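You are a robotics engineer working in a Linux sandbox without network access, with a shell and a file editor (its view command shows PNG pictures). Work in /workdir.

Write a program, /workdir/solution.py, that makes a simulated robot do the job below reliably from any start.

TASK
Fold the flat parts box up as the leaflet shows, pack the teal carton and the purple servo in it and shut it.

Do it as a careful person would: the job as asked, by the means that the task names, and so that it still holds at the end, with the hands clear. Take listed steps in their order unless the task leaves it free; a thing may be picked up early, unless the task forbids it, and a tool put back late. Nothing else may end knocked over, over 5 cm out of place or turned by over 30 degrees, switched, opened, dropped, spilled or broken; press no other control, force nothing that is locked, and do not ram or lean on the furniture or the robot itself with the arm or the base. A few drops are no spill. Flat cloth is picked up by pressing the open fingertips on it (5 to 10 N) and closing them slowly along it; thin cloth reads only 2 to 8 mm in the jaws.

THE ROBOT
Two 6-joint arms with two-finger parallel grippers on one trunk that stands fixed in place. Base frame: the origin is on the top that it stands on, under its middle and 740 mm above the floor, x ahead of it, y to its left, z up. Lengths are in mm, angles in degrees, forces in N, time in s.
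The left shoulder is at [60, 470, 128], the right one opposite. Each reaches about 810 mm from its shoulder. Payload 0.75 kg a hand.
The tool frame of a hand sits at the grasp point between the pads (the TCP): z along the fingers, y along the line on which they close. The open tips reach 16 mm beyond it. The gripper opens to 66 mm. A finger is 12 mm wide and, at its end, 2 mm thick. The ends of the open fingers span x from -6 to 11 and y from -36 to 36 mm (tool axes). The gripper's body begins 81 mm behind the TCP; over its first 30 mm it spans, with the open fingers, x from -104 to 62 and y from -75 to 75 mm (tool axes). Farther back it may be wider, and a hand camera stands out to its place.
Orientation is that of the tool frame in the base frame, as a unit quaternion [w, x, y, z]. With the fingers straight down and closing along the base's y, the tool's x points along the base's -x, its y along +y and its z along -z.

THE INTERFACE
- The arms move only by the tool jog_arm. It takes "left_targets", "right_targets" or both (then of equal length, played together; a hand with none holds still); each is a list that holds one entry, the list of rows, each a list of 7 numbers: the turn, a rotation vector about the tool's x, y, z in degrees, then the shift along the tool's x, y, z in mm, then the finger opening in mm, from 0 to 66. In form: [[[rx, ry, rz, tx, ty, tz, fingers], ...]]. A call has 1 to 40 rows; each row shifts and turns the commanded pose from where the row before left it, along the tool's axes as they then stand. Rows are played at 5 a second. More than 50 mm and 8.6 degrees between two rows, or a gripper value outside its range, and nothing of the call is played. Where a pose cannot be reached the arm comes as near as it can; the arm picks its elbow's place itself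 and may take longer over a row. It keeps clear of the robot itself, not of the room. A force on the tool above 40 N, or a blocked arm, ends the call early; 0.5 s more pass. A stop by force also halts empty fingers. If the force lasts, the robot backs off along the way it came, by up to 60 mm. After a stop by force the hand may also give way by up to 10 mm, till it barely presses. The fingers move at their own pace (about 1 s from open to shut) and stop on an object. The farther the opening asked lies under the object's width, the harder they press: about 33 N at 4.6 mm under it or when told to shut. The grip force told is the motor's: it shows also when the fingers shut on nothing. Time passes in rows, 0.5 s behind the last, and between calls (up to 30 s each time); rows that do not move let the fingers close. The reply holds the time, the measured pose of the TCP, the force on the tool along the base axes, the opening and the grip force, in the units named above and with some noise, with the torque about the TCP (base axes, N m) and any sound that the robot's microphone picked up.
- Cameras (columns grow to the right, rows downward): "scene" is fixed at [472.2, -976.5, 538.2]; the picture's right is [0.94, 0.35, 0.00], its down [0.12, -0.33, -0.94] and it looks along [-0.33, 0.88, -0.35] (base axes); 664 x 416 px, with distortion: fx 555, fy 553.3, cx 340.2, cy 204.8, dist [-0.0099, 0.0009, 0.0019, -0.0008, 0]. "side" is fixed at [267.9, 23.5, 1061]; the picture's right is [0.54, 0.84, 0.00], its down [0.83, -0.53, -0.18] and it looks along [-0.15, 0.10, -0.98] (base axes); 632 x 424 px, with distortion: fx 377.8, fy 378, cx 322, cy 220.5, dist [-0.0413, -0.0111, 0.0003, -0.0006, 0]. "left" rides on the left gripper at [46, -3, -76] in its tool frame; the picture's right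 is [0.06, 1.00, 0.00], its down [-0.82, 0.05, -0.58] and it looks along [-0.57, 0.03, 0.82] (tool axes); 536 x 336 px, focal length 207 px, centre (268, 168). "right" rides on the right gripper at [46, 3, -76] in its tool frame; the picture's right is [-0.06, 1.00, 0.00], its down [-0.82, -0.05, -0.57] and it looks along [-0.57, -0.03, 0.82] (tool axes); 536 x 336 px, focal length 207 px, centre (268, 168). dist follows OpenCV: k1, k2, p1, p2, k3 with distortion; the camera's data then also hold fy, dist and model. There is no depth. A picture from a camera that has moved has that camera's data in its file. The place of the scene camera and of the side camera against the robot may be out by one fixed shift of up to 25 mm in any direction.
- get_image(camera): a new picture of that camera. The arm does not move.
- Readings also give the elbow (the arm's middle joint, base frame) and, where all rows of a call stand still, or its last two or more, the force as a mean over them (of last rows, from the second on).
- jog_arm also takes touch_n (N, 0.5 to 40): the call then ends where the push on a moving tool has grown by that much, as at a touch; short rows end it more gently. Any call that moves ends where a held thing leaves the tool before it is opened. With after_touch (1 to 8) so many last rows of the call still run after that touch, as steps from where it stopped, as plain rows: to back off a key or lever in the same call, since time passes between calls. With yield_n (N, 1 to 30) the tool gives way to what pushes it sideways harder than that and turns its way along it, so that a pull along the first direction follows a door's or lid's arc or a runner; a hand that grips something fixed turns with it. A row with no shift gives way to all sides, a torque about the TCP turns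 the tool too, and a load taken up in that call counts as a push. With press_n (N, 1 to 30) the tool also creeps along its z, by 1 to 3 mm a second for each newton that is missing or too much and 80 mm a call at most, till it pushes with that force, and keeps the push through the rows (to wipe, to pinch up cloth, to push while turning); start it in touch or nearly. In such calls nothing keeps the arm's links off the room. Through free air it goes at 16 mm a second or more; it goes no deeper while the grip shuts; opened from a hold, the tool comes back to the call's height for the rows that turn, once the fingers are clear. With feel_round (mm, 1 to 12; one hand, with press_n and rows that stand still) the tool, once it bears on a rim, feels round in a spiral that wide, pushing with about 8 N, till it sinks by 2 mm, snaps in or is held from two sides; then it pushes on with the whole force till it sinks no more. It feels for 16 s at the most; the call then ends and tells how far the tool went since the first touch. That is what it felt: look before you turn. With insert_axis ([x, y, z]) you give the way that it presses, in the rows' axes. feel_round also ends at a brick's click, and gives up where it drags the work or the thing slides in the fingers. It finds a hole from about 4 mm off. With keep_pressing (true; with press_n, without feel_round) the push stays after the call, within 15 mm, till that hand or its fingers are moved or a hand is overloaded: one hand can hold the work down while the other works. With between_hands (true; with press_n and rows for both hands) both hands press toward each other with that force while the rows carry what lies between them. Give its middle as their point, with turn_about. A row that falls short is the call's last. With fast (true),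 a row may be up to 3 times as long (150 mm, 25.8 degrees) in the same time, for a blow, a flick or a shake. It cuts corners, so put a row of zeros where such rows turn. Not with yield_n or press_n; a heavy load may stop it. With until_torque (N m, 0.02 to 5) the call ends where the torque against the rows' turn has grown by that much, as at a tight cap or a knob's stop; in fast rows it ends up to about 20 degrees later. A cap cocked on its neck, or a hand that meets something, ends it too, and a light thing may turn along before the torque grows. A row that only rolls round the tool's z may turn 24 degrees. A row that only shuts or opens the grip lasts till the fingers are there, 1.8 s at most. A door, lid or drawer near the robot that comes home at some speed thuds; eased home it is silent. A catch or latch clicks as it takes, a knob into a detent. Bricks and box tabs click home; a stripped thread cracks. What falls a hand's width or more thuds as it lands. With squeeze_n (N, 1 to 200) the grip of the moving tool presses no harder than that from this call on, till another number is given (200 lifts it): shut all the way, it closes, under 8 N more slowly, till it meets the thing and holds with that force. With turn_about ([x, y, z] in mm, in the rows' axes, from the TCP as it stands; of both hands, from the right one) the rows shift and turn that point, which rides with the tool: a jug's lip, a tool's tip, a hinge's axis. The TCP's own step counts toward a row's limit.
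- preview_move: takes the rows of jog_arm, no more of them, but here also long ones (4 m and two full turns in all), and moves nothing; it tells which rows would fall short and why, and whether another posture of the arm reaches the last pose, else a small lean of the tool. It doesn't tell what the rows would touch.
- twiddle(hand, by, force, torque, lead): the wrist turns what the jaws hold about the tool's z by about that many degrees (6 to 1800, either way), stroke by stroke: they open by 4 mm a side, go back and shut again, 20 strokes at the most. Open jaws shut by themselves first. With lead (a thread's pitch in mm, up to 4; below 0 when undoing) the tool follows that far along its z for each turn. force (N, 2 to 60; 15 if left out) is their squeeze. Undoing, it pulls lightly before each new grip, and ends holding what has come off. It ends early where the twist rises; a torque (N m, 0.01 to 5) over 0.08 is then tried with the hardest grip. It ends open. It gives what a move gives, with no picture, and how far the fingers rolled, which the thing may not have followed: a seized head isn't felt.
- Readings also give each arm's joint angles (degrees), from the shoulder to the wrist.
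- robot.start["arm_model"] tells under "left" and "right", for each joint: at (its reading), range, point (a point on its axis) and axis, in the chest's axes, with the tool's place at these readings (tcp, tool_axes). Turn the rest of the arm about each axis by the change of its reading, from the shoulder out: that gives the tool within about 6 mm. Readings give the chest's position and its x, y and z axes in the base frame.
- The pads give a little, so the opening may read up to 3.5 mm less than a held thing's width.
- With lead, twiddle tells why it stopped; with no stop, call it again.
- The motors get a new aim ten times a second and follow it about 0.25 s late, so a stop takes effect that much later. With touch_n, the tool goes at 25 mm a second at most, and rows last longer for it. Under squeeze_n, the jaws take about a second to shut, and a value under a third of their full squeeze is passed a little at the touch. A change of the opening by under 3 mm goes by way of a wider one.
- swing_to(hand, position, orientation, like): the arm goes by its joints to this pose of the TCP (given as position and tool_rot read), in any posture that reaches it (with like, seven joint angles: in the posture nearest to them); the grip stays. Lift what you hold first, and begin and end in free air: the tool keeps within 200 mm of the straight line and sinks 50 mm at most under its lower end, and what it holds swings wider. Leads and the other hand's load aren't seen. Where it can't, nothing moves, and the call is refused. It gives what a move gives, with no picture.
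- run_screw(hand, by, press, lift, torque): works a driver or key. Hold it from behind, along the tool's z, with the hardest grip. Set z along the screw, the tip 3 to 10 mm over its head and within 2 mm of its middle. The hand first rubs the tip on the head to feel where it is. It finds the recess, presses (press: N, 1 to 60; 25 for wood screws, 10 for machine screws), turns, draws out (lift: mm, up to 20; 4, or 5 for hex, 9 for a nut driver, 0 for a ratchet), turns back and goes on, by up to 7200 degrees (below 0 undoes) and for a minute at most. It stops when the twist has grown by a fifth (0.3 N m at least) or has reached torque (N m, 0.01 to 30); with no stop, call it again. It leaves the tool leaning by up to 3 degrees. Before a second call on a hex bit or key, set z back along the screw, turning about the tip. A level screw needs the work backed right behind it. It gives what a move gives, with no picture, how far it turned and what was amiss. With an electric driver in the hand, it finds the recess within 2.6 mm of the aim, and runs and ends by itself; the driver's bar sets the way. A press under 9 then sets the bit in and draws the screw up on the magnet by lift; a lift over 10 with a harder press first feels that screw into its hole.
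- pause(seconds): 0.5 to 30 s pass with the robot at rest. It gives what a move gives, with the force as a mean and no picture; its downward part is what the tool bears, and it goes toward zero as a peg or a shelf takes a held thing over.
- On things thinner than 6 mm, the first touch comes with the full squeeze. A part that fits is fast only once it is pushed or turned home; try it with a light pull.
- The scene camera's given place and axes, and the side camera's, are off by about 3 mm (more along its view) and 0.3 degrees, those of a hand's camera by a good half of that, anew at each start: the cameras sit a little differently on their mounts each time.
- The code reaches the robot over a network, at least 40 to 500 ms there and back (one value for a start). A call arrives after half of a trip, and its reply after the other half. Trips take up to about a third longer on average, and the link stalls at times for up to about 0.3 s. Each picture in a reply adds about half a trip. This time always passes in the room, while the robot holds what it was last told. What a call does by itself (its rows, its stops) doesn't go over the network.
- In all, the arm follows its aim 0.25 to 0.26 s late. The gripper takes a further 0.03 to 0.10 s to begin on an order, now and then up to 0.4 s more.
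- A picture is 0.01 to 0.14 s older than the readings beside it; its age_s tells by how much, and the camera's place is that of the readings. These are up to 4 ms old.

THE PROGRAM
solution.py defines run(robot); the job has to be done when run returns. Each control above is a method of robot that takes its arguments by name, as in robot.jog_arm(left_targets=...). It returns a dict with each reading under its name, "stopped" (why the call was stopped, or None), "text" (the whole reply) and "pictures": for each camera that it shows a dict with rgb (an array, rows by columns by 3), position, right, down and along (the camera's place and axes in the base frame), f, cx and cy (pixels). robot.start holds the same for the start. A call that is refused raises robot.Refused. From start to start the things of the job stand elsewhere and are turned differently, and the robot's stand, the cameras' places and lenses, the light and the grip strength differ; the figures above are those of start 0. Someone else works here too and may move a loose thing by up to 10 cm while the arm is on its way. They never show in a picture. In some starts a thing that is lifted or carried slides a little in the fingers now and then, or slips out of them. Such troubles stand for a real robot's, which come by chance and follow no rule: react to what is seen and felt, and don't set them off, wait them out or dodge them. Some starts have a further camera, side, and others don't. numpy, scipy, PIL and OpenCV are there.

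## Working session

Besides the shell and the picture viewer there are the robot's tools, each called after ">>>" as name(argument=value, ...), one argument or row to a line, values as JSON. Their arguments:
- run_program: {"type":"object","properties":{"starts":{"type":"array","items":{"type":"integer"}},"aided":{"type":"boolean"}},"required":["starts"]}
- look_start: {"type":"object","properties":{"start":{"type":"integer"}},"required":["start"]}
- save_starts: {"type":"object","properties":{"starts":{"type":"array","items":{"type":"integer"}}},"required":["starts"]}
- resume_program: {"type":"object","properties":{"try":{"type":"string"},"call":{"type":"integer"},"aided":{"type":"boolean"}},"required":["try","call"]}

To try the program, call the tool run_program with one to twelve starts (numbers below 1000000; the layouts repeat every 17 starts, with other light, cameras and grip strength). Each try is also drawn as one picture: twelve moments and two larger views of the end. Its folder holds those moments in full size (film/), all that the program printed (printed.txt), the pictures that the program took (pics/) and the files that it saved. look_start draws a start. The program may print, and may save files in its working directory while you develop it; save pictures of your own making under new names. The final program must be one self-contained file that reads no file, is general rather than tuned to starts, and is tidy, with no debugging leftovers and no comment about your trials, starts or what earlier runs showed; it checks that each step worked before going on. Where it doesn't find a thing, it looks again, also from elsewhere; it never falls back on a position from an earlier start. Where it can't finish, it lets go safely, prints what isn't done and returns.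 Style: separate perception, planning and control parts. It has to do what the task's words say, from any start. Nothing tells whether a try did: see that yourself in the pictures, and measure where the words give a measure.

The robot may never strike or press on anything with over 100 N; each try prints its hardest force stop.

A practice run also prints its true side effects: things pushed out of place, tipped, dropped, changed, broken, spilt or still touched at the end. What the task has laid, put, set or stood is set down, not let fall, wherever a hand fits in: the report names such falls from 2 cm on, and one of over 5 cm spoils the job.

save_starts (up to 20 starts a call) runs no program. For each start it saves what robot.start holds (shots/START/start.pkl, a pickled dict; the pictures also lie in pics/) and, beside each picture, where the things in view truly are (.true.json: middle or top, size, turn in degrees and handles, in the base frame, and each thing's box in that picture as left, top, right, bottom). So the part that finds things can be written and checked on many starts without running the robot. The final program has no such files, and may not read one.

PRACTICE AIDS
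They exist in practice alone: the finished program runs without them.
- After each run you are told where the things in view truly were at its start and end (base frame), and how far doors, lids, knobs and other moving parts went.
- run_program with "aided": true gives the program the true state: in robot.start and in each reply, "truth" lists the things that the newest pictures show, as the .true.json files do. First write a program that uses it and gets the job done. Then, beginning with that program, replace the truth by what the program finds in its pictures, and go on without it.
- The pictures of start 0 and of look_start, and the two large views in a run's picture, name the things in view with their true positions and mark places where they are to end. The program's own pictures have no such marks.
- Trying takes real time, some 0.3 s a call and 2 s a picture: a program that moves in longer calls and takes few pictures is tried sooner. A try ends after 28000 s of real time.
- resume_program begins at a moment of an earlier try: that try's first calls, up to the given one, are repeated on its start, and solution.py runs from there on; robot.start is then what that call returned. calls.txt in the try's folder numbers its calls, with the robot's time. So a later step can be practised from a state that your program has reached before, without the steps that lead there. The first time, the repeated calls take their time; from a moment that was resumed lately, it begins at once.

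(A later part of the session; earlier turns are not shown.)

```bash
cd /workdir; wc -l src/*.py; cat solution.py; cat src/r_fold.py
```

```text
   91 src/a_geometry.py
  107 src/b_model.py
  445 src/c_tracker.py
   71 src/d_items.py
  219 src/m_control.py
  214 src/p_plan.py
  200 src/q_pack.py
  396 src/r_fold.py
  227 src/s_lid.py
   42 src/t_job.py
 2012 total
exec(open('/workdir/dev/hook.py').read())
def run(robot):
    G['maxfails']=4; G['quiet']=1
    j=begin(robot,('066_start44','fold_front')); resync(j)
    stages(j,*span('fold_front','tuck_inner_wall')); peek(j,'scene')


HOLD = vec(4, -68, 0)  # where the far hand holds the floor down


class Folding(Bench):
    """Sides, ears and front wall: the steps that make a tray of the blank. Creases spring
    back, so each is bent well past its place."""

    def hold_front(self):
        """Bring the blank to the work place and hold its floor down with the far hand."""
        arms, station = self.arms, self.station(145, 188)
        if self.far in arms.pressing:
            arms.lift(self.near)
            if self.is_off_its_spot():
                self.release_front()
        if self.far not in arms.pressing:
            self.slide_box(station, HOLD)
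            self.park(self.near)
            self.hold(self.far, *HOLD[:2], self.axes(self.far, 0, -28), opening=46, newtons=7)
        self.square(station)
        self.drag(self.far, station, tolerance=18)
        arms.keep_pressing(self.far, 25, 0)

    def release_front(self):
        """Lift the far hand, righting it on the way so that its wrist stays bent."""
        self.arms.lift(self.far, 40)
        self.tracker.loosen_box(10, 2)
        self.arms.move(self.far, [self.at((0, -95, 85), self.axes(self.far, 0, -18), 46),
                                  self.view(self.far, 0, -170, 115, -14)(), STILL], step=25, free=True)

    def is_off_its_spot(self):
        return norm((self.tip(self.far) - HOLD)[:2]) > 20

    def hold_has_slipped(self):
        station = self.station(145, 188)
        return (self.far not in self.arms.pressing or self.is_off_its_spot() or abs(self.askew(station)) > 9
                or norm((station.origin - self.tracker.box().origin)[:2]) > 40)

    def pick_up_edge(self, beside, inward):
        """Give a flat panel a first bend: a fingertip on the table bears against its edge
        and rises slowly, so that the pad takes it along. Tells how high it got."""
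        hand, arms, bearing = self.near, self.arms, 18
        inward = self.tracker.box().axes @ inward
        arms.settle(hand, beside)
        arms.press(hand, 4, [STILL] * 8)
        table, away = arms.tool(hand).origin[2], arms.shifted(hand, Z * 30 - inward * 2)
        arms.move(hand, [arms.shifted(hand, Z * 2), arms.shifted(hand, inward * (bearing + 14) + Z * 2), STILL], step=4)
        reached, lag = 0.0, bearing
        for _ in range(24):
            push = np.clip(0.7 + 0.4 * (bearing - lag), 0.7, 2.5)
            arms.move(hand, [arms.shifted(hand, inward * push + Z * 3)], step=2)
            lag = (arms.goal(hand).origin - arms.tool(hand).origin) @ inward
            if lag < bearing / 4:
                break
            reached = arms.tool(hand).origin[2] - table
            if reached > 27:
                arms.wait(1)
                break
        arms.move(hand, [away, STILL], step=15, free=True)
        self.tracker.loosen_box(7, 2)
        return reached

    def swing(self, s, peak):
        """Push a side on round its crease. The pad sticks to the card, so each short step
        sets out from where the fingertip really is."""
        hand, arms = self.near, self.arms

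        def polar():
            x, _, z = self.tip(hand, s * X) - (s * SIDE_X, 0, BOARD / 2)
            return np.hypot(x, z), heading((s * x, z)) % 360

        def onward(angle):
            return self.tracker.box().axes @ (Z * cos(angle) - s * X * sin(angle))

        for _ in range(10):
            (radius, angle), push = polar(), norm(arms.force(hand))
            if angle > peak - 2 or push > 35:
                break
            step = min(radius * np.radians(peak - angle), np.interp(push, (18, 32), (8, 3)))
            lead = np.clip((arms.goal(hand).origin - arms.tool(hand).origin) @ onward(angle), 0, 22)
            goal = arms.tool(hand).origin + arms.eased(hand, onward(angle + 5)) * (lead + step)
            if not arms.move(hand, [Pose(Frame(arms.goal(hand).axes, goal))], step=5):
                break
        log('   swung', ii(polar()), ii(arms.force(hand)))

    def fold_side(self, s, attempt):
        hand, arms, tracker, name = self.near, self.arms, self.tracker, ("side", s)
        waiting = self.view(hand, s * 110, 50)

        def finger(x, z, lean=7, opening=OPEN, lean_y=0):
            return self.at((s * x, -30, z), self.axes(hand, s * lean, lean_y), opening, s * X)

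        def on_side(angle, lean, opening):
            x, z = SIDE_X + 46 * cos(angle) + 1.5 * sin(angle), 1.5 + 46 * sin(angle)
            return finger(x, z, lean, opening, np.interp(angle, (70, 120), (0, 16)))

        def come_beside():
            if self.hold_has_slipped():
                self.hold_front()
            arms.travel(hand, waiting(), height=100)
            self.hover(hand, lambda: finger(SIDE_EDGE + 6, 30), height=100)

        if tracker.angle(name) > 35:
            self.hover(hand, lambda: finger(SIDE_EDGE - 14, 90, 12), height=100)
            arms.settle(hand, finger(SIDE_EDGE - 14, 34, 20), tolerance=4)
        else:
            come_beside()
            for _ in range(5):
                if tracker.angle(name) >= 6.5:
                    break
                if self.hold_has_slipped():
                    come_beside()
                reached = self.pick_up_edge(finger(SIDE_EDGE + 6, 7), -s * X)
                tracker.expect(name, max(0.0, 0.9 * reached - 15), 1.5)
                self.look(hand)
            arms.move(hand, [finger(SIDE_EDGE + 6, 1), finger(137, 3, 12), finger(130, 16, 16),
                             finger(123, 32, 20), finger(113, 44, 20)], step=4, turn_step=2)
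            tracker.loosen_box(4, 1)
            tracker.doubt(name, -2, 100, 55)
            if self.measure(hand, name) < 20:
                arms.lift(hand, 100)
                return False
        arms.follow(hand, [on_side(78, 20, 56), on_side(98, 22, 42), on_side(122, 26, 26)], most=(8, 8, 12))
        self.swing(s, min(162, 150 + 5 * attempt))
        self.dev(hand)
        arms.wait(12)
        arms.move(hand, [on_side(135, 24, 26), on_side(110, 24, 26), on_side(88, 20, 26),
                         finger(101, 75, 15, 26), finger(104, 100, 10, OPEN), STILL], step=15)
        tracker.loosen_box(3, 1)
        tracker.doubt(name, -2, 110, 90)
        for t in (-1, 1):
            tracker.expect(("ear", s, t), -25, 12)
        angle = self.measure(hand, name, [self.view(hand, s * 130, 50), self.view(hand, s * 20, 50)])
        for t in (-1, 1):
            tracker.doubt(("ear", s, t), -55, 5, np.interp(angle, (78, 88, 96), (0, -15, -45)))
        arms.travel(hand, waiting(), height=100)
        self.look(hand)
        return angle > 83 - attempt

    def fold_sides(self):
        self.insist(self.near, "the blank is not at the work place", lambda _: self.hold_front() or True)
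        for s in (-1, 1):
            self.insist(self.near, "a side does not stand", self.fold_side, s, attempts=5)

    def behind_ear(self, s, t, angle, z=None, frame=None):
        """One fingertip behind an ear at this angle. It works low, so that the side stays up."""
        gap = 1.5 + 6 * abs(sin(angle)) + 4 * max(0, -cos(angle))
        x = 96 - 46 * sin(angle) + gap * cos(angle)
        y = EAR_Y + 46 * cos(angle) + gap * sin(angle)
        z = z or np.interp(angle, (-20, 0, 30, 60, 90, 120, 150), (16, 18, 22, 25, 25, 22, 18))
        lean_x = np.interp(angle, (-50, 20, 45, 90, 150), (12 if t > 0 else 0, 10, 10, 0, -8))
        lean_y = np.interp(angle, (0, 40, 90, 130), (-4, 5, 5, 0)) if t > 0 else -22
        roll = s * t * np.interp(angle, (60, 120), (0, 25))
        return self.at((s * x, t * y, z), self.axes(self.near if t > 0 else self.far, s * lean_x, lean_y, roll),
                       np.interp(angle, (10, 50), (OPEN, 36)), s * X, frame)

    def fold_ear(self, s, t, attempt):
        hand, arms, tracker = self.near if t > 0 else self.far, self.arms, self.tracker
        name, peak = ("ear", s, t), (152 if t > 0 else 158) + 5 * min(attempt, 2)

        def finger(angle, z=None):
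            return self.behind_ear(s, t, angle, z)

        self.hover(hand, lambda: Pose(finger(tracker.angle(name) - 20, 85).frame, OPEN), height=90)
        start = tracker.angle(name) - 20
        arms.move(hand, [finger(start, 80), finger(start, None if t > 0 else 24), STILL], step=20)
        if t < 0:
            arms.settle(hand, finger(start), tolerance=4)
        if not arms.is_near(hand, finger(start).frame, 18):
            raise Snag("the finger does not get behind the ear")
        arms.move(hand, [finger(a) for a in np.arange(start, peak, 10)] + [finger(peak)] + [STILL] * 10, step=10)
        self.dev(hand)
        arms.move(hand, [finger(a) for a in (130, 110, 90, 70)]
                  + [finger(70, 70), Pose(finger(70, 100).frame, OPEN), STILL], step=20)
        tracker.loosen_box(3, 1)
        tracker.expect(("side", s), tracker.angle(("side", s)) - 2, 4)
        tracker.doubt(name, -2, 120, 80)
        lean = min(0, 22 * t)
        return self.measure(hand, name, [self.view(hand, s * 40, t * 98, 100, lean),
                                         self.view(hand, s * 90, t * 60, 100, lean)]) > 76 - 3 * attempt

    def fold_back_ears(self):
        self.drag(self.far, self.station(160, 175))
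        for s in (-1, 1):
            self.insist(self.near, "a back ear is not turned in", self.fold_ear, s, 1, attempts=4)

    def fold_front_ears(self):
        hand = self.near
        self.park(hand)
        self.release_front()
        self.hold(hand, 0, 50, self.across(hand), opening=40, newtons=14)
        for s in (int(self.lane), -int(self.lane)):
            self.insist(self.far, "a front ear is not turned in", self.fold_front_ear, s, attempts=4)

    def fold_front_ear(self, s, attempt):
        """Bring the box far enough from the mast for the far hand to get behind the ear."""
        box, start = self.tracker.box(), self.tracker.angle(("ear", s, -1)) - 20
        for x in range(160, 211, 10):
            station = self.station(x, 208)
            tight = Frame(box.axes, station.origin - vec(1, self.lane, 0) * (8 + 3 * attempt))
            if self.arms.reaches(self.far, [self.behind_ear(s, -1, start, 85, tight)]
                                 + [self.behind_ear(s, -1, start + more, None, tight) for more in (0, 15, 30)]):
                break
        log('   station', x)
        self.drag(self.near, station)
        return self.fold_ear(s, -1, attempt)

    def on_side_wall(self, z, opening, x=SIDE_X, frame=None):
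        """The near hand's grip on the side that faces the mast."""
        return self.at((-self.lane * x, 30, z), self.axes(self.near, 0, 10), opening, frame=frame)

    def grip_side(self, attempt):
        hand, arms, tracker = self.near, self.arms, self.tracker

        def over(z, opening):
            return self.on_side_wall(z, opening, SIDE_X + 35 * cos(tracker.angle(("side", -self.lane))))

        arms.lift(hand, 95)
        tracker.loosen_box(8, 2)
        self.hover(hand, lambda: over(95, OPEN), height=95)
        arms.settle(hand, over(70, 54))
        arms.follow(hand, [over(24, 54)], step=15)
        arms.move(hand, [Pose(None, 0), STILL])
        self.dev(hand)
        if not 1 < arms.opening(hand) < 8 or self.tip(hand)[2] > 40:
            raise Snag("the fingers missed the side")
        tracker.state[:3] += tracker.box().axes @ X * (self.tip(hand)[0] + self.lane * SIDE_X)
        tracker.expect(("side", -self.lane), 90, 2)
        self.grip_height = self.tip(hand)[2]
        return True

    def carry_box(self, station):
        """Move the box by its gripped side."""
        poses = [self.on_side_wall(self.grip_height + up, 0, frame=station) for up in (3, 2)]
        self.arms.follow(self.near, poses, step=15)
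        self.arms.move(self.near, [self.arms.shifted(self.near, -8 * Z), STILL], step=4)
        log('   carried', ii(self.arms.force(self.near)))
        self.tracker.place_box(*station.origin[:2], heading(station.axes[:, 0]), 6, 3)

    def raise_front_wall(self, attempt):
        """The near hand lifts the box, so that a far fingertip gets under the inner wall's
        edge. That finger curls the inner wall and pushes the front wall up."""
        hand, arms, tracker = self.far, self.arms, self.tracker

        def finger(y, z, lean=26):
            return self.at((0, y, z), self.across(hand, -lean), OPEN, -Y)

        def under_wall(front, curl, y):
            return finger(*self.on_panel("inner", (0, y, 0), front=front, top=curl, inner=0)[1:])

        self.carry_box(self.station(160, 190))
        self.hover(hand, lambda: finger(-190, 90, 10), height=90)
        self.hover(hand, lambda: finger(-INNER_EDGE - 14, 45), height=60)
        arms.settle(hand, finger(-INNER_EDGE - 14, 8), tolerance=3)
        arms.move(self.near, [arms.shifted(self.near, Z * 42), STILL], step=10)
        arms.follow(hand, [finger(4 - INNER_EDGE, 4), finger(12 + 2 * attempt - INNER_EDGE, 4)])
        arms.move(self.near, [arms.shifted(self.near, -Z * 42), STILL], step=10)
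        self.dev(hand)
        arms.move(hand, [finger(16 - INNER_EDGE, 12), under_wall(0, 35, -182), under_wall(2, 58, -178)], step=4)
        self.dev(hand)
        arms.follow(hand, [under_wall(2, 60, -166), under_wall(2, 62, -155)], most=(6, 6, 12))
        self.dev(hand)
        for a, c in ((12, 52), (25, 42), (40, 35), (55, 30), (70, 30), (84, 30)):
            arms.move(hand, [under_wall(a, c, -156)], step=6)
            self.dev(hand)
        arms.move(hand, [under_wall(60, 30, -165), finger(-155, 80, 20), finger(-165, 130, 20), STILL], step=20)
        tracker.loosen_box(4, 2)
        tracker.expect("top", 25, 10)
        tracker.expect("inner", 3, 4)
        tracker.doubt("front", -2, 95, 45)
        return self.measure(hand, "front", [self.view(hand, 0, -150, 140, -10)]) > 30

    def fold_front(self):
        self.arms.travel(self.far, self.at((0, -190, 130), self.across(self.far, -10), OPEN))
        self.insist(self.near, "the box cannot be taken by its side", self.grip_side)
        self.insist(self.far, "the front wall does not rise", self.raise_front_wall, attempts=4)

    def set_side(self, s, attempt):
        """Creases stick: a side that was pushed out stays up again once it is pushed back."""
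        hand, arms = self.far, self.arms

        def finger(x, z, opening=50):
            return self.at((s * x, -35, z), self.axes(hand, s * 8, -20), opening, s * X)

        self.hover(hand, lambda: finger(120, 95, OPEN), height=95)
        arms.move(hand, [finger(120, 80), finger(120, 44)], step=20)
        arms.settle(hand, finger(118, 42), tolerance=4)
        arms.move(hand, [finger(81, 46), STILL, STILL, finger(116, 42), finger(120, 95, OPEN)], step=8)
        self.tracker.expect(("side", s), 89, 3)
        return True

    def advance(self):
        self.arms.travel(self.far, self.at((0, -215, 130), self.across(self.far, -20), OPEN))
        self.carry_box(self.station(160, 125))
        self.insist(self.far, "a side does not stand", self.set_side, int(self.lane))

    def astride(self, y, z, lean, opening=56):
        """The far hand's inner fingertip at this point, with the outer one behind it."""
        return self.at((0, y, z), self.across(self.far, -lean), opening, Y)

    def tip_inner_wall(self):
        """Right the front wall, so that the inner wall points into the tray."""
        hand, arms, tracker = self.far, self.arms, self.tracker

        def by_edge(back, up, opening):
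            _, y, z = self.on_panel("inner", (0, -INNER_EDGE - 4, 0))
            return self.astride(y - back, z + up, 30, opening)

        def behind_wall(angle):
            return self.astride(-WALL_Y - 92 * cos(angle), 92 * sin(angle), 30, 16 if angle < 65 else 50)

        def on_front(angle, out=0, up=0):
            _, y, z = self.on_panel("front", (0, -WALL_Y - 46, 0), front=angle)
            return self.at((0, y - out, z + up), self.across(hand, -30), OPEN, -Y)

        if tracker.angle("top") + tracker.angle("inner") < 70:
            self.hover(hand, lambda: by_edge(10, 30, OPEN), height=135)
            arms.settle(hand, by_edge(18, 10, 16), tolerance=4)
            arms.follow(hand, [by_edge(16, -12, 16), by_edge(8, -26, 16)]
                        + [behind_wall(a) for a in np.linspace(min(tracker.angle("front") + 8, 70), 75, 3)])
            arms.follow(hand, [self.astride(-85, 88, 25), self.astride(-76, 84, 23), self.astride(-68, 78, 22),
                               self.astride(-61, 70, 20), self.astride(-57, 62, 18)])
        else:
            self.hover(hand, lambda: on_front(tracker.angle("front"), 22, 60), height=135)
            arms.settle(hand, on_front(tracker.angle("front"), 18, 14), tolerance=4)
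            arms.follow(hand, [on_front(tracker.angle("front"), 14, 0)]
                        + [on_front(a) for a in np.linspace(tracker.angle("front"), 88, 4)]
                        + [self.astride(-40, 68, 22, 48), self.astride(-48, 58, 18, 42)])
        self.dev(hand)

    def close_double_wall(self):
        """The inner finger rolls the wall down while the outer one backs the front wall; then
        they pinch the two together at the foot, where the tabs have to slide over the floor."""
        hand, arms = self.far, self.arms
        for y in (-54, -49, -45):
            for _ in range(3):
                if self.tip(hand, Y)[2] > 48:
                    arms.follow(hand, [self.astride(y, self.tip(hand, Y)[2] - 14, 14, 58)], most=(8, 8, 32))
            self.dev(hand)
            if self.tip(hand, Y)[2] < 54:
                break
            arms.relax(hand)
            arms.follow(hand, [self.astride(y, 76, 14, 58), self.astride(y + 5, 74, 14, 58)])
        else:
            return False
        arms.follow(hand, [self.astride(-53, 38, 10, 48), self.astride(-54, 28, 6, 38)], most=(8, 6, 15))
        self.dev(hand)
        for z in (17, 7, 5):
            arms.follow(hand, [self.astride(-53, z, z / 8, 34)], most=(8, 4, 32))
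            self.dev(hand)
        arms.relax(hand)
        arms.move(hand, [self.astride(y, self.tip(hand)[2], 0, 87 + y) for y in range(-57, -78, -4)]
                  + [Pose(None, 0), STILL])
        self.dev(hand)
        if arms.clicks < 2:
            arms.move(hand, [STILL, Pose(None, 0), STILL], squeeze_n=5)
            self.dev(hand)
        arms.relax(hand)
        arms.move(hand, [Pose(None, 40), STILL, STILL], squeeze_n=200)
        return True

    def wall_is_shut(self):
        """Look whether the double wall has stayed shut or has sprung open again."""
        tracker = self.tracker
        tracker.loosen_box(4, 1.5)
        tracker.covered = [("ear", s, -1) for s in (-1, 1)]
        tracker.choose(self.arms.shot(self.far), [{"front": (90, 1), "top": (80, 1), "inner": (100, 1)},
                                                  {"front": (50, 5), "top": (35, 8), "inner": (68, 6)},
                                                  {"front": (50, 5), "top": (56, 6), "inner": (50, 12)}])
        return tracker.angle("front") > 80

    def seat_tabs(self):
        """Press on the wall's top until both tabs have clicked into the floor."""
        hand, arms = self.far, self.arms
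        for x in (0, 22, -22):
            if arms.clicks >= 2:
                break
            self.hover(hand, self.view(hand, x, -75, 110, -8), height=110)
            arms.settle(hand, self.view(hand, x, -75, 70, -8)(), tolerance=4)
            for newtons in (8, 16, 22):
                if arms.clicks < 2:
                    arms.press(hand, newtons, [STILL] * 8, arms.downward(hand))
            self.dev(hand)
            arms.lift(hand, 130)
        return arms.clicks >= 2

    def roll_inner_wall(self, attempt):
        self.tip_inner_wall()
        self.close_double_wall()
        self.arms.lift(self.far, 120, OPEN)
        return self.wall_is_shut() and self.seat_tabs()

    def tuck_inner_wall(self):
        self.arms.clicks = 0
        self.insist(self.far, "the tabs of the inner wall are not home", self.roll_inner_wall, attempts=4)
```

```bash
cd /workdir; cat src/m_control.py src/p_plan.py
```

```text
# ======================================================================================
# Control
# ======================================================================================

# A true tool frame in the base frame and a finger opening; None keeps the one before.
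Pose = namedtuple("Pose", "frame opening", defaults=(None, None))
STILL = Pose()
WRIST, REACH = 200.0, 588.0  # from the wrist to the TCP, and at most to the shoulder


class Arms:
    """Moves the hands to true poses, allowing for the errors that the tracker has seen."""

    def __init__(self, robot, tracker, reading):
        self.robot, self.tracker, self.reading = robot, tracker, reading
        self.aim = {hand: tool_frame(reading, hand) for hand in HANDS}
        self.asked = {hand: OPEN for hand in HANDS}
        self.last_shot = dict(self.aim)
        self.mount_errors = {hand: [] for hand in HANDS}
        self.pressing = {}
        self.clicks = 0
        self.shoulder = {hand: vec(*robot.start["arm_model"][hand]["point"][1]) + reading["chest position"]
                         for hand in HANDS}

    def tool(self, hand):
        return self.tracker.true_tool(hand, tool_frame(self.reading, hand))

    def goal(self, hand):
        return self.tracker.true_tool(hand, self.aim[hand])

    def opening(self, hand):
        return self.reading[hand + "_gripper_width"]

    def force(self, hand):
        return vec(*self.reading[hand + "_ft_force"])

    def roll(self, hand, frame):
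        """How far the wrist is rolled from its middle, where the camera faces the shoulder."""
        home = self.shoulder[hand] - frame(vec(0, 0, -WRIST))
        return wrap(heading(frame.axes[:, 0]) - heading(home))

    def raised(self, hand, frame, height):
        """The frame at this height, or as high as the arm reaches there."""
        wrist = frame(vec(0, 0, -WRIST)) - self.shoulder[hand]
        spare = np.sqrt(max(0.0, REACH ** 2 - wrist[:2] @ wrist[:2])) - wrist[2]
        return Frame(frame.axes, frame.origin + Z * min(height - frame.origin[2], max(spare, 0.0)))

    def rows(self, hand, poses, step, turn_step):
        """Rows that lead through the poses, and the aim and opening at their end."""
        here, opening, rows = self.aim[hand], self.asked[hand], []
        for pose in poses:
            there = here if pose.frame is None else self.tracker.read_tool(hand, pose.frame)
            wanted = opening if pose.opening is None else float(np.clip(pose.opening, 0, OPEN))
            shift, twist = there.origin - here.origin, rotation_vector(here.axes.T @ there.axes)
            count = int(max(1, np.ceil(norm(shift) / step), np.ceil(norm(twist) / turn_step)))
            for i in range(count):
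                axes = here.axes @ turn(twist * i / count)
                rows.append([*map(float, twist / count), *map(float, shift @ axes / count), wanted])
            here, opening = there, wanted
        return rows, here, opening

    def move(self, hand, poses, step=40.0, turn_step=8.0, free=False, **options):
        """Play the poses; tells whether the hand was neither stopped nor held short."""
        rows, aim, self.asked[hand] = self.rows(hand, poses, step, turn_step)
        for first in range(0, len(rows), 40):
            self.reading = self.robot.jog_arm(**{hand + "_targets": [rows[first:first + 40]]},
                                              **options)
            self.clicks += str(self.reading.get("heard")).count("click")
            if self.reading["stopped"] or "out of reach" in self.reading["text"]:
                self.aim[hand] = tool_frame(self.reading, hand)
                for other in set(self.pressing) - {hand} if self.reading["stopped"] else ():
                    self.press_anew(other)
                return False
        lag = tool_frame(self.reading, hand).origin - aim.origin
        if "press_n" in options:
            axis = aim.axes @ options["insert_axis"]
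            aim = Frame(aim.axes, aim.origin + axis * (lag @ axis + 4))
        elif free:
            aim = Frame(aim.axes, aim.origin + 0.4 * lag)
        self.aim[hand] = aim
        return True

    def reaches(self, hand, poses):
        rows = self.rows(hand, poses, 150, 30)[0]
        return "fall short" not in self.robot.preview_move(**{hand + "_targets": [rows]})["text"]

    def is_near(self, hand, frame, distance=25.0):
        offset = frame.relative(self.tool(hand))
        return norm(offset.origin) < distance and norm(rotation_vector(offset.axes)) < 12

    def travel(self, hand, pose, height=130.0):
        """Up, across and down to a pose, rolling the wrist the way that it has room for."""
        there = pose.frame
        for _ in range(2):
            here, top = self.goal(hand), max(height, there.origin[2])
            path = [Pose(self.raised(hand, here, top))] if here.origin[2] < top - 5 else []
            rolled = self.roll(hand, there) - self.roll(hand, here)
            if abs(rolled) > 130:
                halfway = Frame(turn(rolled / 2 * Z) @ here.axes, (here.origin + there.origin) / 2)
                path.append(Pose(self.raised(hand, halfway, top)))
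            path += [Pose(self.raised(hand, there, top), pose.opening), pose, STILL]
            if self.move(hand, path, step=48, free=True) or self.is_near(hand, there, 15):
                return
            if "can't take that pose" in self.reading["text"]:
                self.unwind(hand, self.raised(hand, there, top))
        raise Snag(f"the {hand} hand could not get to its place")

    def unwind(self, hand, frame):
        """Go to a frame by the joints, back into the arm's usual posture."""
        read = self.tracker.read_tool(hand, frame)
        x, y, z, w = map(float, Rotation.from_matrix(read.axes).as_quat())
        like = list(self.reading[hand + "_joint angles"])
        like[4:] = 0.0, 60.0, 0.0
        try:
            self.reading = self.robot.swing_to(hand=hand, position=list(map(float, read.origin)),
                                               orientation=[w, x, y, z], like=like)
        except self.robot.Refused:
            return
        self.aim[hand] = tool_frame(self.reading, hand) if self.reading["stopped"] else read

    def lift(self, hand, height=130.0, opening=None):
        self.pressing.pop(hand, None)
        here = self.goal(hand)
        rise = max(0.0, self.raised(hand, here, height).origin[2] - here.origin[2])
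        self.move(hand, [self.shifted(hand, Z * min(rise, 20)), self.shifted(hand, Z * rise, opening)],
                  step=25, free=True)

    def settle(self, hand, pose, tolerance=2.5):
        """Go to a pose in free air and take out what the soft joints leave of the way."""
        done = self.move(hand, [pose], step=25)
        for _ in range(2):
            lag = self.tool(hand).origin - pose.frame.origin
            if not done or norm(lag) < tolerance:
                break
            self.aim[hand] = Frame(self.aim[hand].axes, self.aim[hand].origin + 0.8 * lag)
            done = self.move(hand, [pose])
        if not done and not self.is_near(hand, pose.frame, 10):
            raise Snag(f"the {hand} hand was held up on its way")

    def follow(self, hand, poses, most=(12, 12, 32), gain=0.7, step=6.0):
        """Go through the poses one by one, leading the soft arm by what it has lagged."""
        lead, most = self.goal(hand).origin - self.tool(hand).origin, vec(*most)
        for pose in poses:
            led = Frame(pose.frame.axes, pose.frame.origin + lead.clip(-most, most))
            done = self.move(hand, [Pose(led, pose.opening)], step=step, turn_step=4)
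            lead = (lead.clip(-most, most) + gain * (pose.frame.origin - self.tool(hand).origin)) * done

    def relax(self, hand):
        """Command the place where the hand is, so that it stops pushing."""
        self.move(hand, [Pose(Frame(self.goal(hand).axes, self.tool(hand).origin))], step=15)

    def press(self, hand, newtons, poses, direction=-Z, **options):
        axis = self.goal(hand).axes.T @ unit(direction)
        return self.move(hand, poses, press_n=newtons, insert_axis=list(map(float, axis)), **options)

    def eased(self, hand, direction):
        """A push downward also shoves the tip away from the shoulder; this one does not."""
        home = unit((self.shoulder[hand] - self.tool(hand).origin) * [1, 1, 0])
        return direction + 0.25 * max(0.0, -direction[2]) * home

    def downward(self, hand):
        return self.eased(hand, -Z)

    def keep_pressing(self, hand, newtons, rows):
        """Press down and stay so; the push is renewed when the other hand's stop ends it."""
        self.pressing.pop(hand, None)
        if rows:
            self.press(hand, 7, [STILL] * rows, self.downward(hand))
        self.press(hand, newtons / 2, [STILL] * 2, self.downward(hand), keep_pressing=True)
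        for _ in range(3):
            if not self.press(hand, newtons, [STILL] * 4, self.downward(hand), keep_pressing=True):
                newtons *= 0.75
            elif self.force(hand)[2] > 0.9 * newtons:
                break
        log('   holds', hand, newtons, ii(self.force(hand)))
        self.pressing[hand] = newtons

    def press_anew(self, hand):
        """A stop has ended the hand's push and left it sagging: right it and press again."""
        axes, newtons = self.goal(hand).axes, self.pressing.pop(hand)
        self.aim[hand] = tool_frame(self.reading, hand)
        self.press(hand, 7, [Pose(Frame(axes, self.tool(hand).origin)), STILL, STILL], self.downward(hand))
        self.keep_pressing(hand, newtons, 0)

    def slide(self, hand, shift):
        """Draw pressing fingertips over the table, leading the soft arm until they are there."""
        def level(v):
            return v * [1, 1, 0]

        def press_towards(step):
            self.press(hand, 6, [self.shifted(hand, step), STILL], self.downward(hand), step=9)

        goal = self.tool(hand)(Z * TIP) + shift
        press_towards(level(self.tool(hand).origin - self.goal(hand).origin) + shift + 6 * unit(shift))
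        for _ in range(4):
            rest = level(goal - self.tool(hand)(Z * TIP))
            if norm(rest) < 3.5:
                break
            press_towards(unit(rest) * min(norm(rest) + 2, 12))
        log('   slid', ii(shift[:2]), 'rest', ii(rest[:2]), 'lead', ii(self.goal(hand).origin - self.tool(hand).origin), ii(self.force(hand)))
        press_towards(0.8 * level(self.tool(hand).origin - self.goal(hand).origin))
        return shift - level(goal - self.tool(hand)(Z * TIP))

    def shifted(self, hand, shift, opening=None):
        goal = self.goal(hand)
        return Pose(Frame(goal.axes, goal.origin + shift), opening)

    def wait(self, seconds):
        self.reading = self.robot.pause(seconds=seconds)

    def shot(self, hand):
        now, before = tool_frame(self.reading, hand), self.last_shot[hand]
        self.tracker.loosen_hand(hand, norm(now.origin - before.origin),
                                 norm(rotation_vector(now.axes.T @ before.axes)))
        self.last_shot[hand] = now
        picture = self.robot.get_image(camera=hand)["pictures"][hand]
        return Shot(hand, picture, self.reading, self.mount_errors[hand])




# ======================================================================================
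# Planning
# ======================================================================================


class Bench:
    """Poses and moves that all steps share. The near hand is on the lid's side of the box,
    the far hand on the side of the front wall."""

    def __init__(self, robot, reading):
        self.tracker = Tracker()
        self.arms = Arms(robot, self.tracker, reading)
        self.near, self.far = HANDS
        self.lane = 1.0  # the sign of y on the near hand's half of the table
        self.sightings = {}
        self.carried = None
        self.grip_height = 0.0

    # ---- poses in the box frame

    def axes(self, hand, lean_x=0.0, lean_y=0.0, roll=0.0):
        """Tool axes whose body leans towards +X and +Y; unrolled, it closes along X."""
        home = 1 if hand == self.near else -1
        upright = np.column_stack([home * Y, home * X, -Z])
        return turn([-lean_y, lean_x, 0]) @ turn(roll * Z) @ upright

    def across(self, hand, lean_y=0.0):
        """Tool axes that close along Y, with the gripper's bracket away from the mast."""
        home = 1 if hand == self.near else -1
        return self.axes(hand, 0, lean_y, 90 * home * self.lane)

    def at(self, tip, axes, opening, towards=None, frame=None):
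        """The pose that has the fingertips at a point of the box frame: their middle, or
        the one finger that lies in the direction `towards`."""
        finger = 0 if towards is None else np.sign(axes[:, 1] @ towards)
        tool = Frame(axes, np.asarray(tip, float) - axes @ vec(0, finger * opening / 2, TIP))
        return Pose((frame or self.tracker.box()).carry(tool), opening)

    def view(self, hand, x, y, z=100, lean_y=0.0):
        return lambda: self.at((x, y, z), self.axes(hand, 0, lean_y), OPEN)

    def on_panel(self, name, point, **folds):
        """Where a point of the flat blank lies in the box frame with these folds changed."""
        angles = [folds.get(each, self.tracker.angle(each)) for each in NAMES]
        return panel_frames(angles)[name](point)

    def riding(self, name, tip, axes, opening, folds):
        """A pose that rides on a panel, given in the flat blank, with these folds changed."""
        angles = [folds.get(each, self.tracker.angle(each)) for each in NAMES]
        return self.at(tip, axes, opening, frame=self.tracker.box().carry(panel_frames(angles)[name]))

    def tip(self, hand, towards=None):
        tool = self.tracker.box().relative(self.arms.tool(hand))
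        finger = 0 if towards is None else np.sign(tool.axes[:, 1] @ towards)
        return tool(vec(0, finger * self.arms.opening(hand) / 2, TIP))

    def station(self, x, y):
        """A place for the box, with its lid towards the near arm."""
        return Frame(turn((90 - self.lane * 90) * Z), vec(x, self.lane * y, 0))

    def askew(self, station):
        return wrap(heading(station.axes[:, 0]) - self.tracker.state[5])

    def overview(self, hand, x=130, y=250, z=195):
        """A pose that looks down on the hand's own half of the table."""
        side = 1 if hand == "left" else -1
        axes = turn(side * 8 * X) @ np.column_stack([side * Y, side * X, -Z])
        return self.at((x, side * y, z), axes, OPEN, frame=BASE)

    # ---- looking

    def look(self, hand):
        held = self.arms.pressing or self.arms.asked[self.near] == 0
        return self.tracker.correct(self.arms.shot(hand), loose=not held)

    def look_again(self, hand):
        """The box was not recognised: look from higher up and farther back."""
        back = self.tracker.box().axes @ (Y if hand == self.near else -Y)
        for _ in range(3):
            goal = self.arms.goal(hand)
            higher = self.arms.raised(hand, goal, goal.origin[2] + 45)
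            self.arms.move(hand, [Pose(higher), Pose(Frame(goal.axes, higher.origin + 25 * back), OPEN), STILL],
                           free=True)
            self.tracker.loosen_folds(4)
            if self.tracker.correct(self.arms.shot(hand), loose=True):
                return
        raise Snag("the box is not to be seen")

    def hover(self, hand, pose, height=130.0):
        """Go to a pose that depends on where the box is, until a look from there agrees."""
        lost = False
        for _ in range(4):
            aimed = pose()
            self.arms.travel(hand, aimed, height)
            if not self.look(hand) and not lost:
                lost = True
                self.look_again(hand)
            elif norm(pose().frame.origin - aimed.frame.origin) < 30:
                return
        raise Snag("the box does not stay in one place")

    def measure(self, hand, name, views=()):
        """Look from here, then from other places, until a doubted fold's angle is clear."""
        self.look(hand)
        for view in views:
            if name not in self.tracker.votes:
                break
            self.arms.travel(hand, view(), height=100)
            self.look(hand)
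        self.tracker.expect(name, self.tracker.angle(name), 4 if name in self.tracker.votes else 2)
        return self.tracker.angle(name)

    def insist(self, hand, failure, step, *arguments, attempts=3, height=130.0):
        """Repeat a step, which is told the attempt's number, until it reports success."""
        for attempt in range(attempts):
            try:
                if step(*arguments, attempt):
                    return
            except Snag as snag:
                log('  SNAG', snag)
                if attempt == attempts - 1:
                    raise Unfinished(f"{failure}: {snag}") from snag
                if self.carried:
                    self.set_down()
                self.arms.lift(hand, height, OPEN)
                self.tracker.loosen_box(8, 2)
        raise Unfinished(failure)

    # ---- holding and moving the blank

    def park(self, hand):
        """Back to the hand's own end of the box, out of the other's way."""
        home = 1 if hand == self.near else -1
        self.arms.travel(hand, self.view(hand, 0, 150 if home > 0 else -230, 150, home * 10)())

    def hold(self, hand, x, y, axes, opening, newtons):
        """Press the blank to the table and keep it so."""
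        self.hover(hand, lambda: self.at((x, y, 85), axes, OPEN))
        self.arms.move(hand, [self.at((x, y, 80), axes, opening), STILL, STILL,
                              self.at((x, y, 16), axes, opening)], step=20)
        self.arms.keep_pressing(hand, newtons, 7)
        self.tracker.loosen_box(6, 1.5)

    def let_go(self, hand):
        self.arms.lift(hand)
        self.tracker.loosen_box(10, 2)

    def set_down(self):
        """Lower what is held until it bears, then let it go."""
        hand, arms = self.far, self.arms
        for _ in range(3):
            before = arms.tool(hand).origin[2]
            arms.press(hand, 4, [STILL] * 6, arms.downward(hand))
            if before - arms.tool(hand).origin[2] < 2.5:
                break
        log('  set down', ii(arms.tool(hand)(Z * TIP)), ii(arms.force(hand)))
        arms.relax(hand)
        arms.move(hand, [Pose(None, arms.opening(hand) + 16), STILL, arms.shifted(hand, Z * 30)], step=10)
        self.carried = None
        arms.lift(hand, 115, OPEN)

    def drag(self, hand, station, tolerance=8):
        """Pull the box to a station under the fingertips that hold it."""
        arms, newtons = self.arms, self.arms.pressing[hand]
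        shift = (station.origin - self.tracker.box().origin) * [1, 1, 0]
        if norm(shift) > tolerance:
            self.tracker.state[:3] += arms.slide(hand, shift)
            self.tracker.loosen_box(4, 2)
            arms.keep_pressing(hand, newtons, 0)

    def nudge(self, spot, shift):
        """Draw the blank along under one fingertip of the near hand; tells how far it went.
        `shift` is asked for once the hand has had a look."""
        hand, arms = self.near, self.arms

        def finger(z):
            return self.at((*spot, z), self.axes(hand, -6 * self.lane), OPEN, -self.lane * X)

        self.hover(hand, lambda: finger(90), height=90)
        wanted = shift() * [1, 1, 0]
        if norm(wanted) < 10:
            return 0 * wanted
        arms.move(hand, [finger(14)], step=20)
        arms.press(hand, 6, [STILL] * 6, arms.downward(hand))
        moved = arms.slide(hand, wanted)
        arms.lift(hand, 90)
        return moved

    def slide_box(self, station, pivot):
        """Bring one point of the blank to where it belongs at a station."""
        for _ in range(4):
            moved = self.nudge((-25 * self.lane, 35), lambda: station(pivot) - self.tracker.box()(pivot))
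            self.tracker.state[:3] += moved
            self.tracker.loosen_box(min(6, norm(moved)), min(3, norm(moved)))
            if norm((station(pivot) - self.tracker.box()(pivot))[:2]) < 12:
                return
        raise Snag("the blank does not slide to the work place")

    def square(self, station):
        """Turn the blank about the far hand's fingertips until it lies as the station does."""
        tracker, spot = self.tracker, vec(-35 * self.lane, 110, 0)
        for _ in range(3):
            if abs(self.askew(station)) < 4.5:
                return
            self.arms.keep_pressing(self.far, 7, 0)
            pivot = self.tip(self.far) * [1, 1, 0]
            moved = self.nudge(spot[:2], lambda: (station.axes - tracker.box().axes) @ (spot - pivot))
            lever = tracker.box().axes @ (spot - pivot)
            yaw = tracker.state[5] + wrap(heading(lever + moved) - heading(lever))
            tracker.place_box(*(tracker.box()(pivot) - turn(yaw * Z) @ pivot)[:2], yaw, 8, 3)
            self.hover(self.near, self.view(self.near, 0, 70), height=100)
            log('   squared', ii(tracker.state[[0, 1, 5]]), true_box())
```

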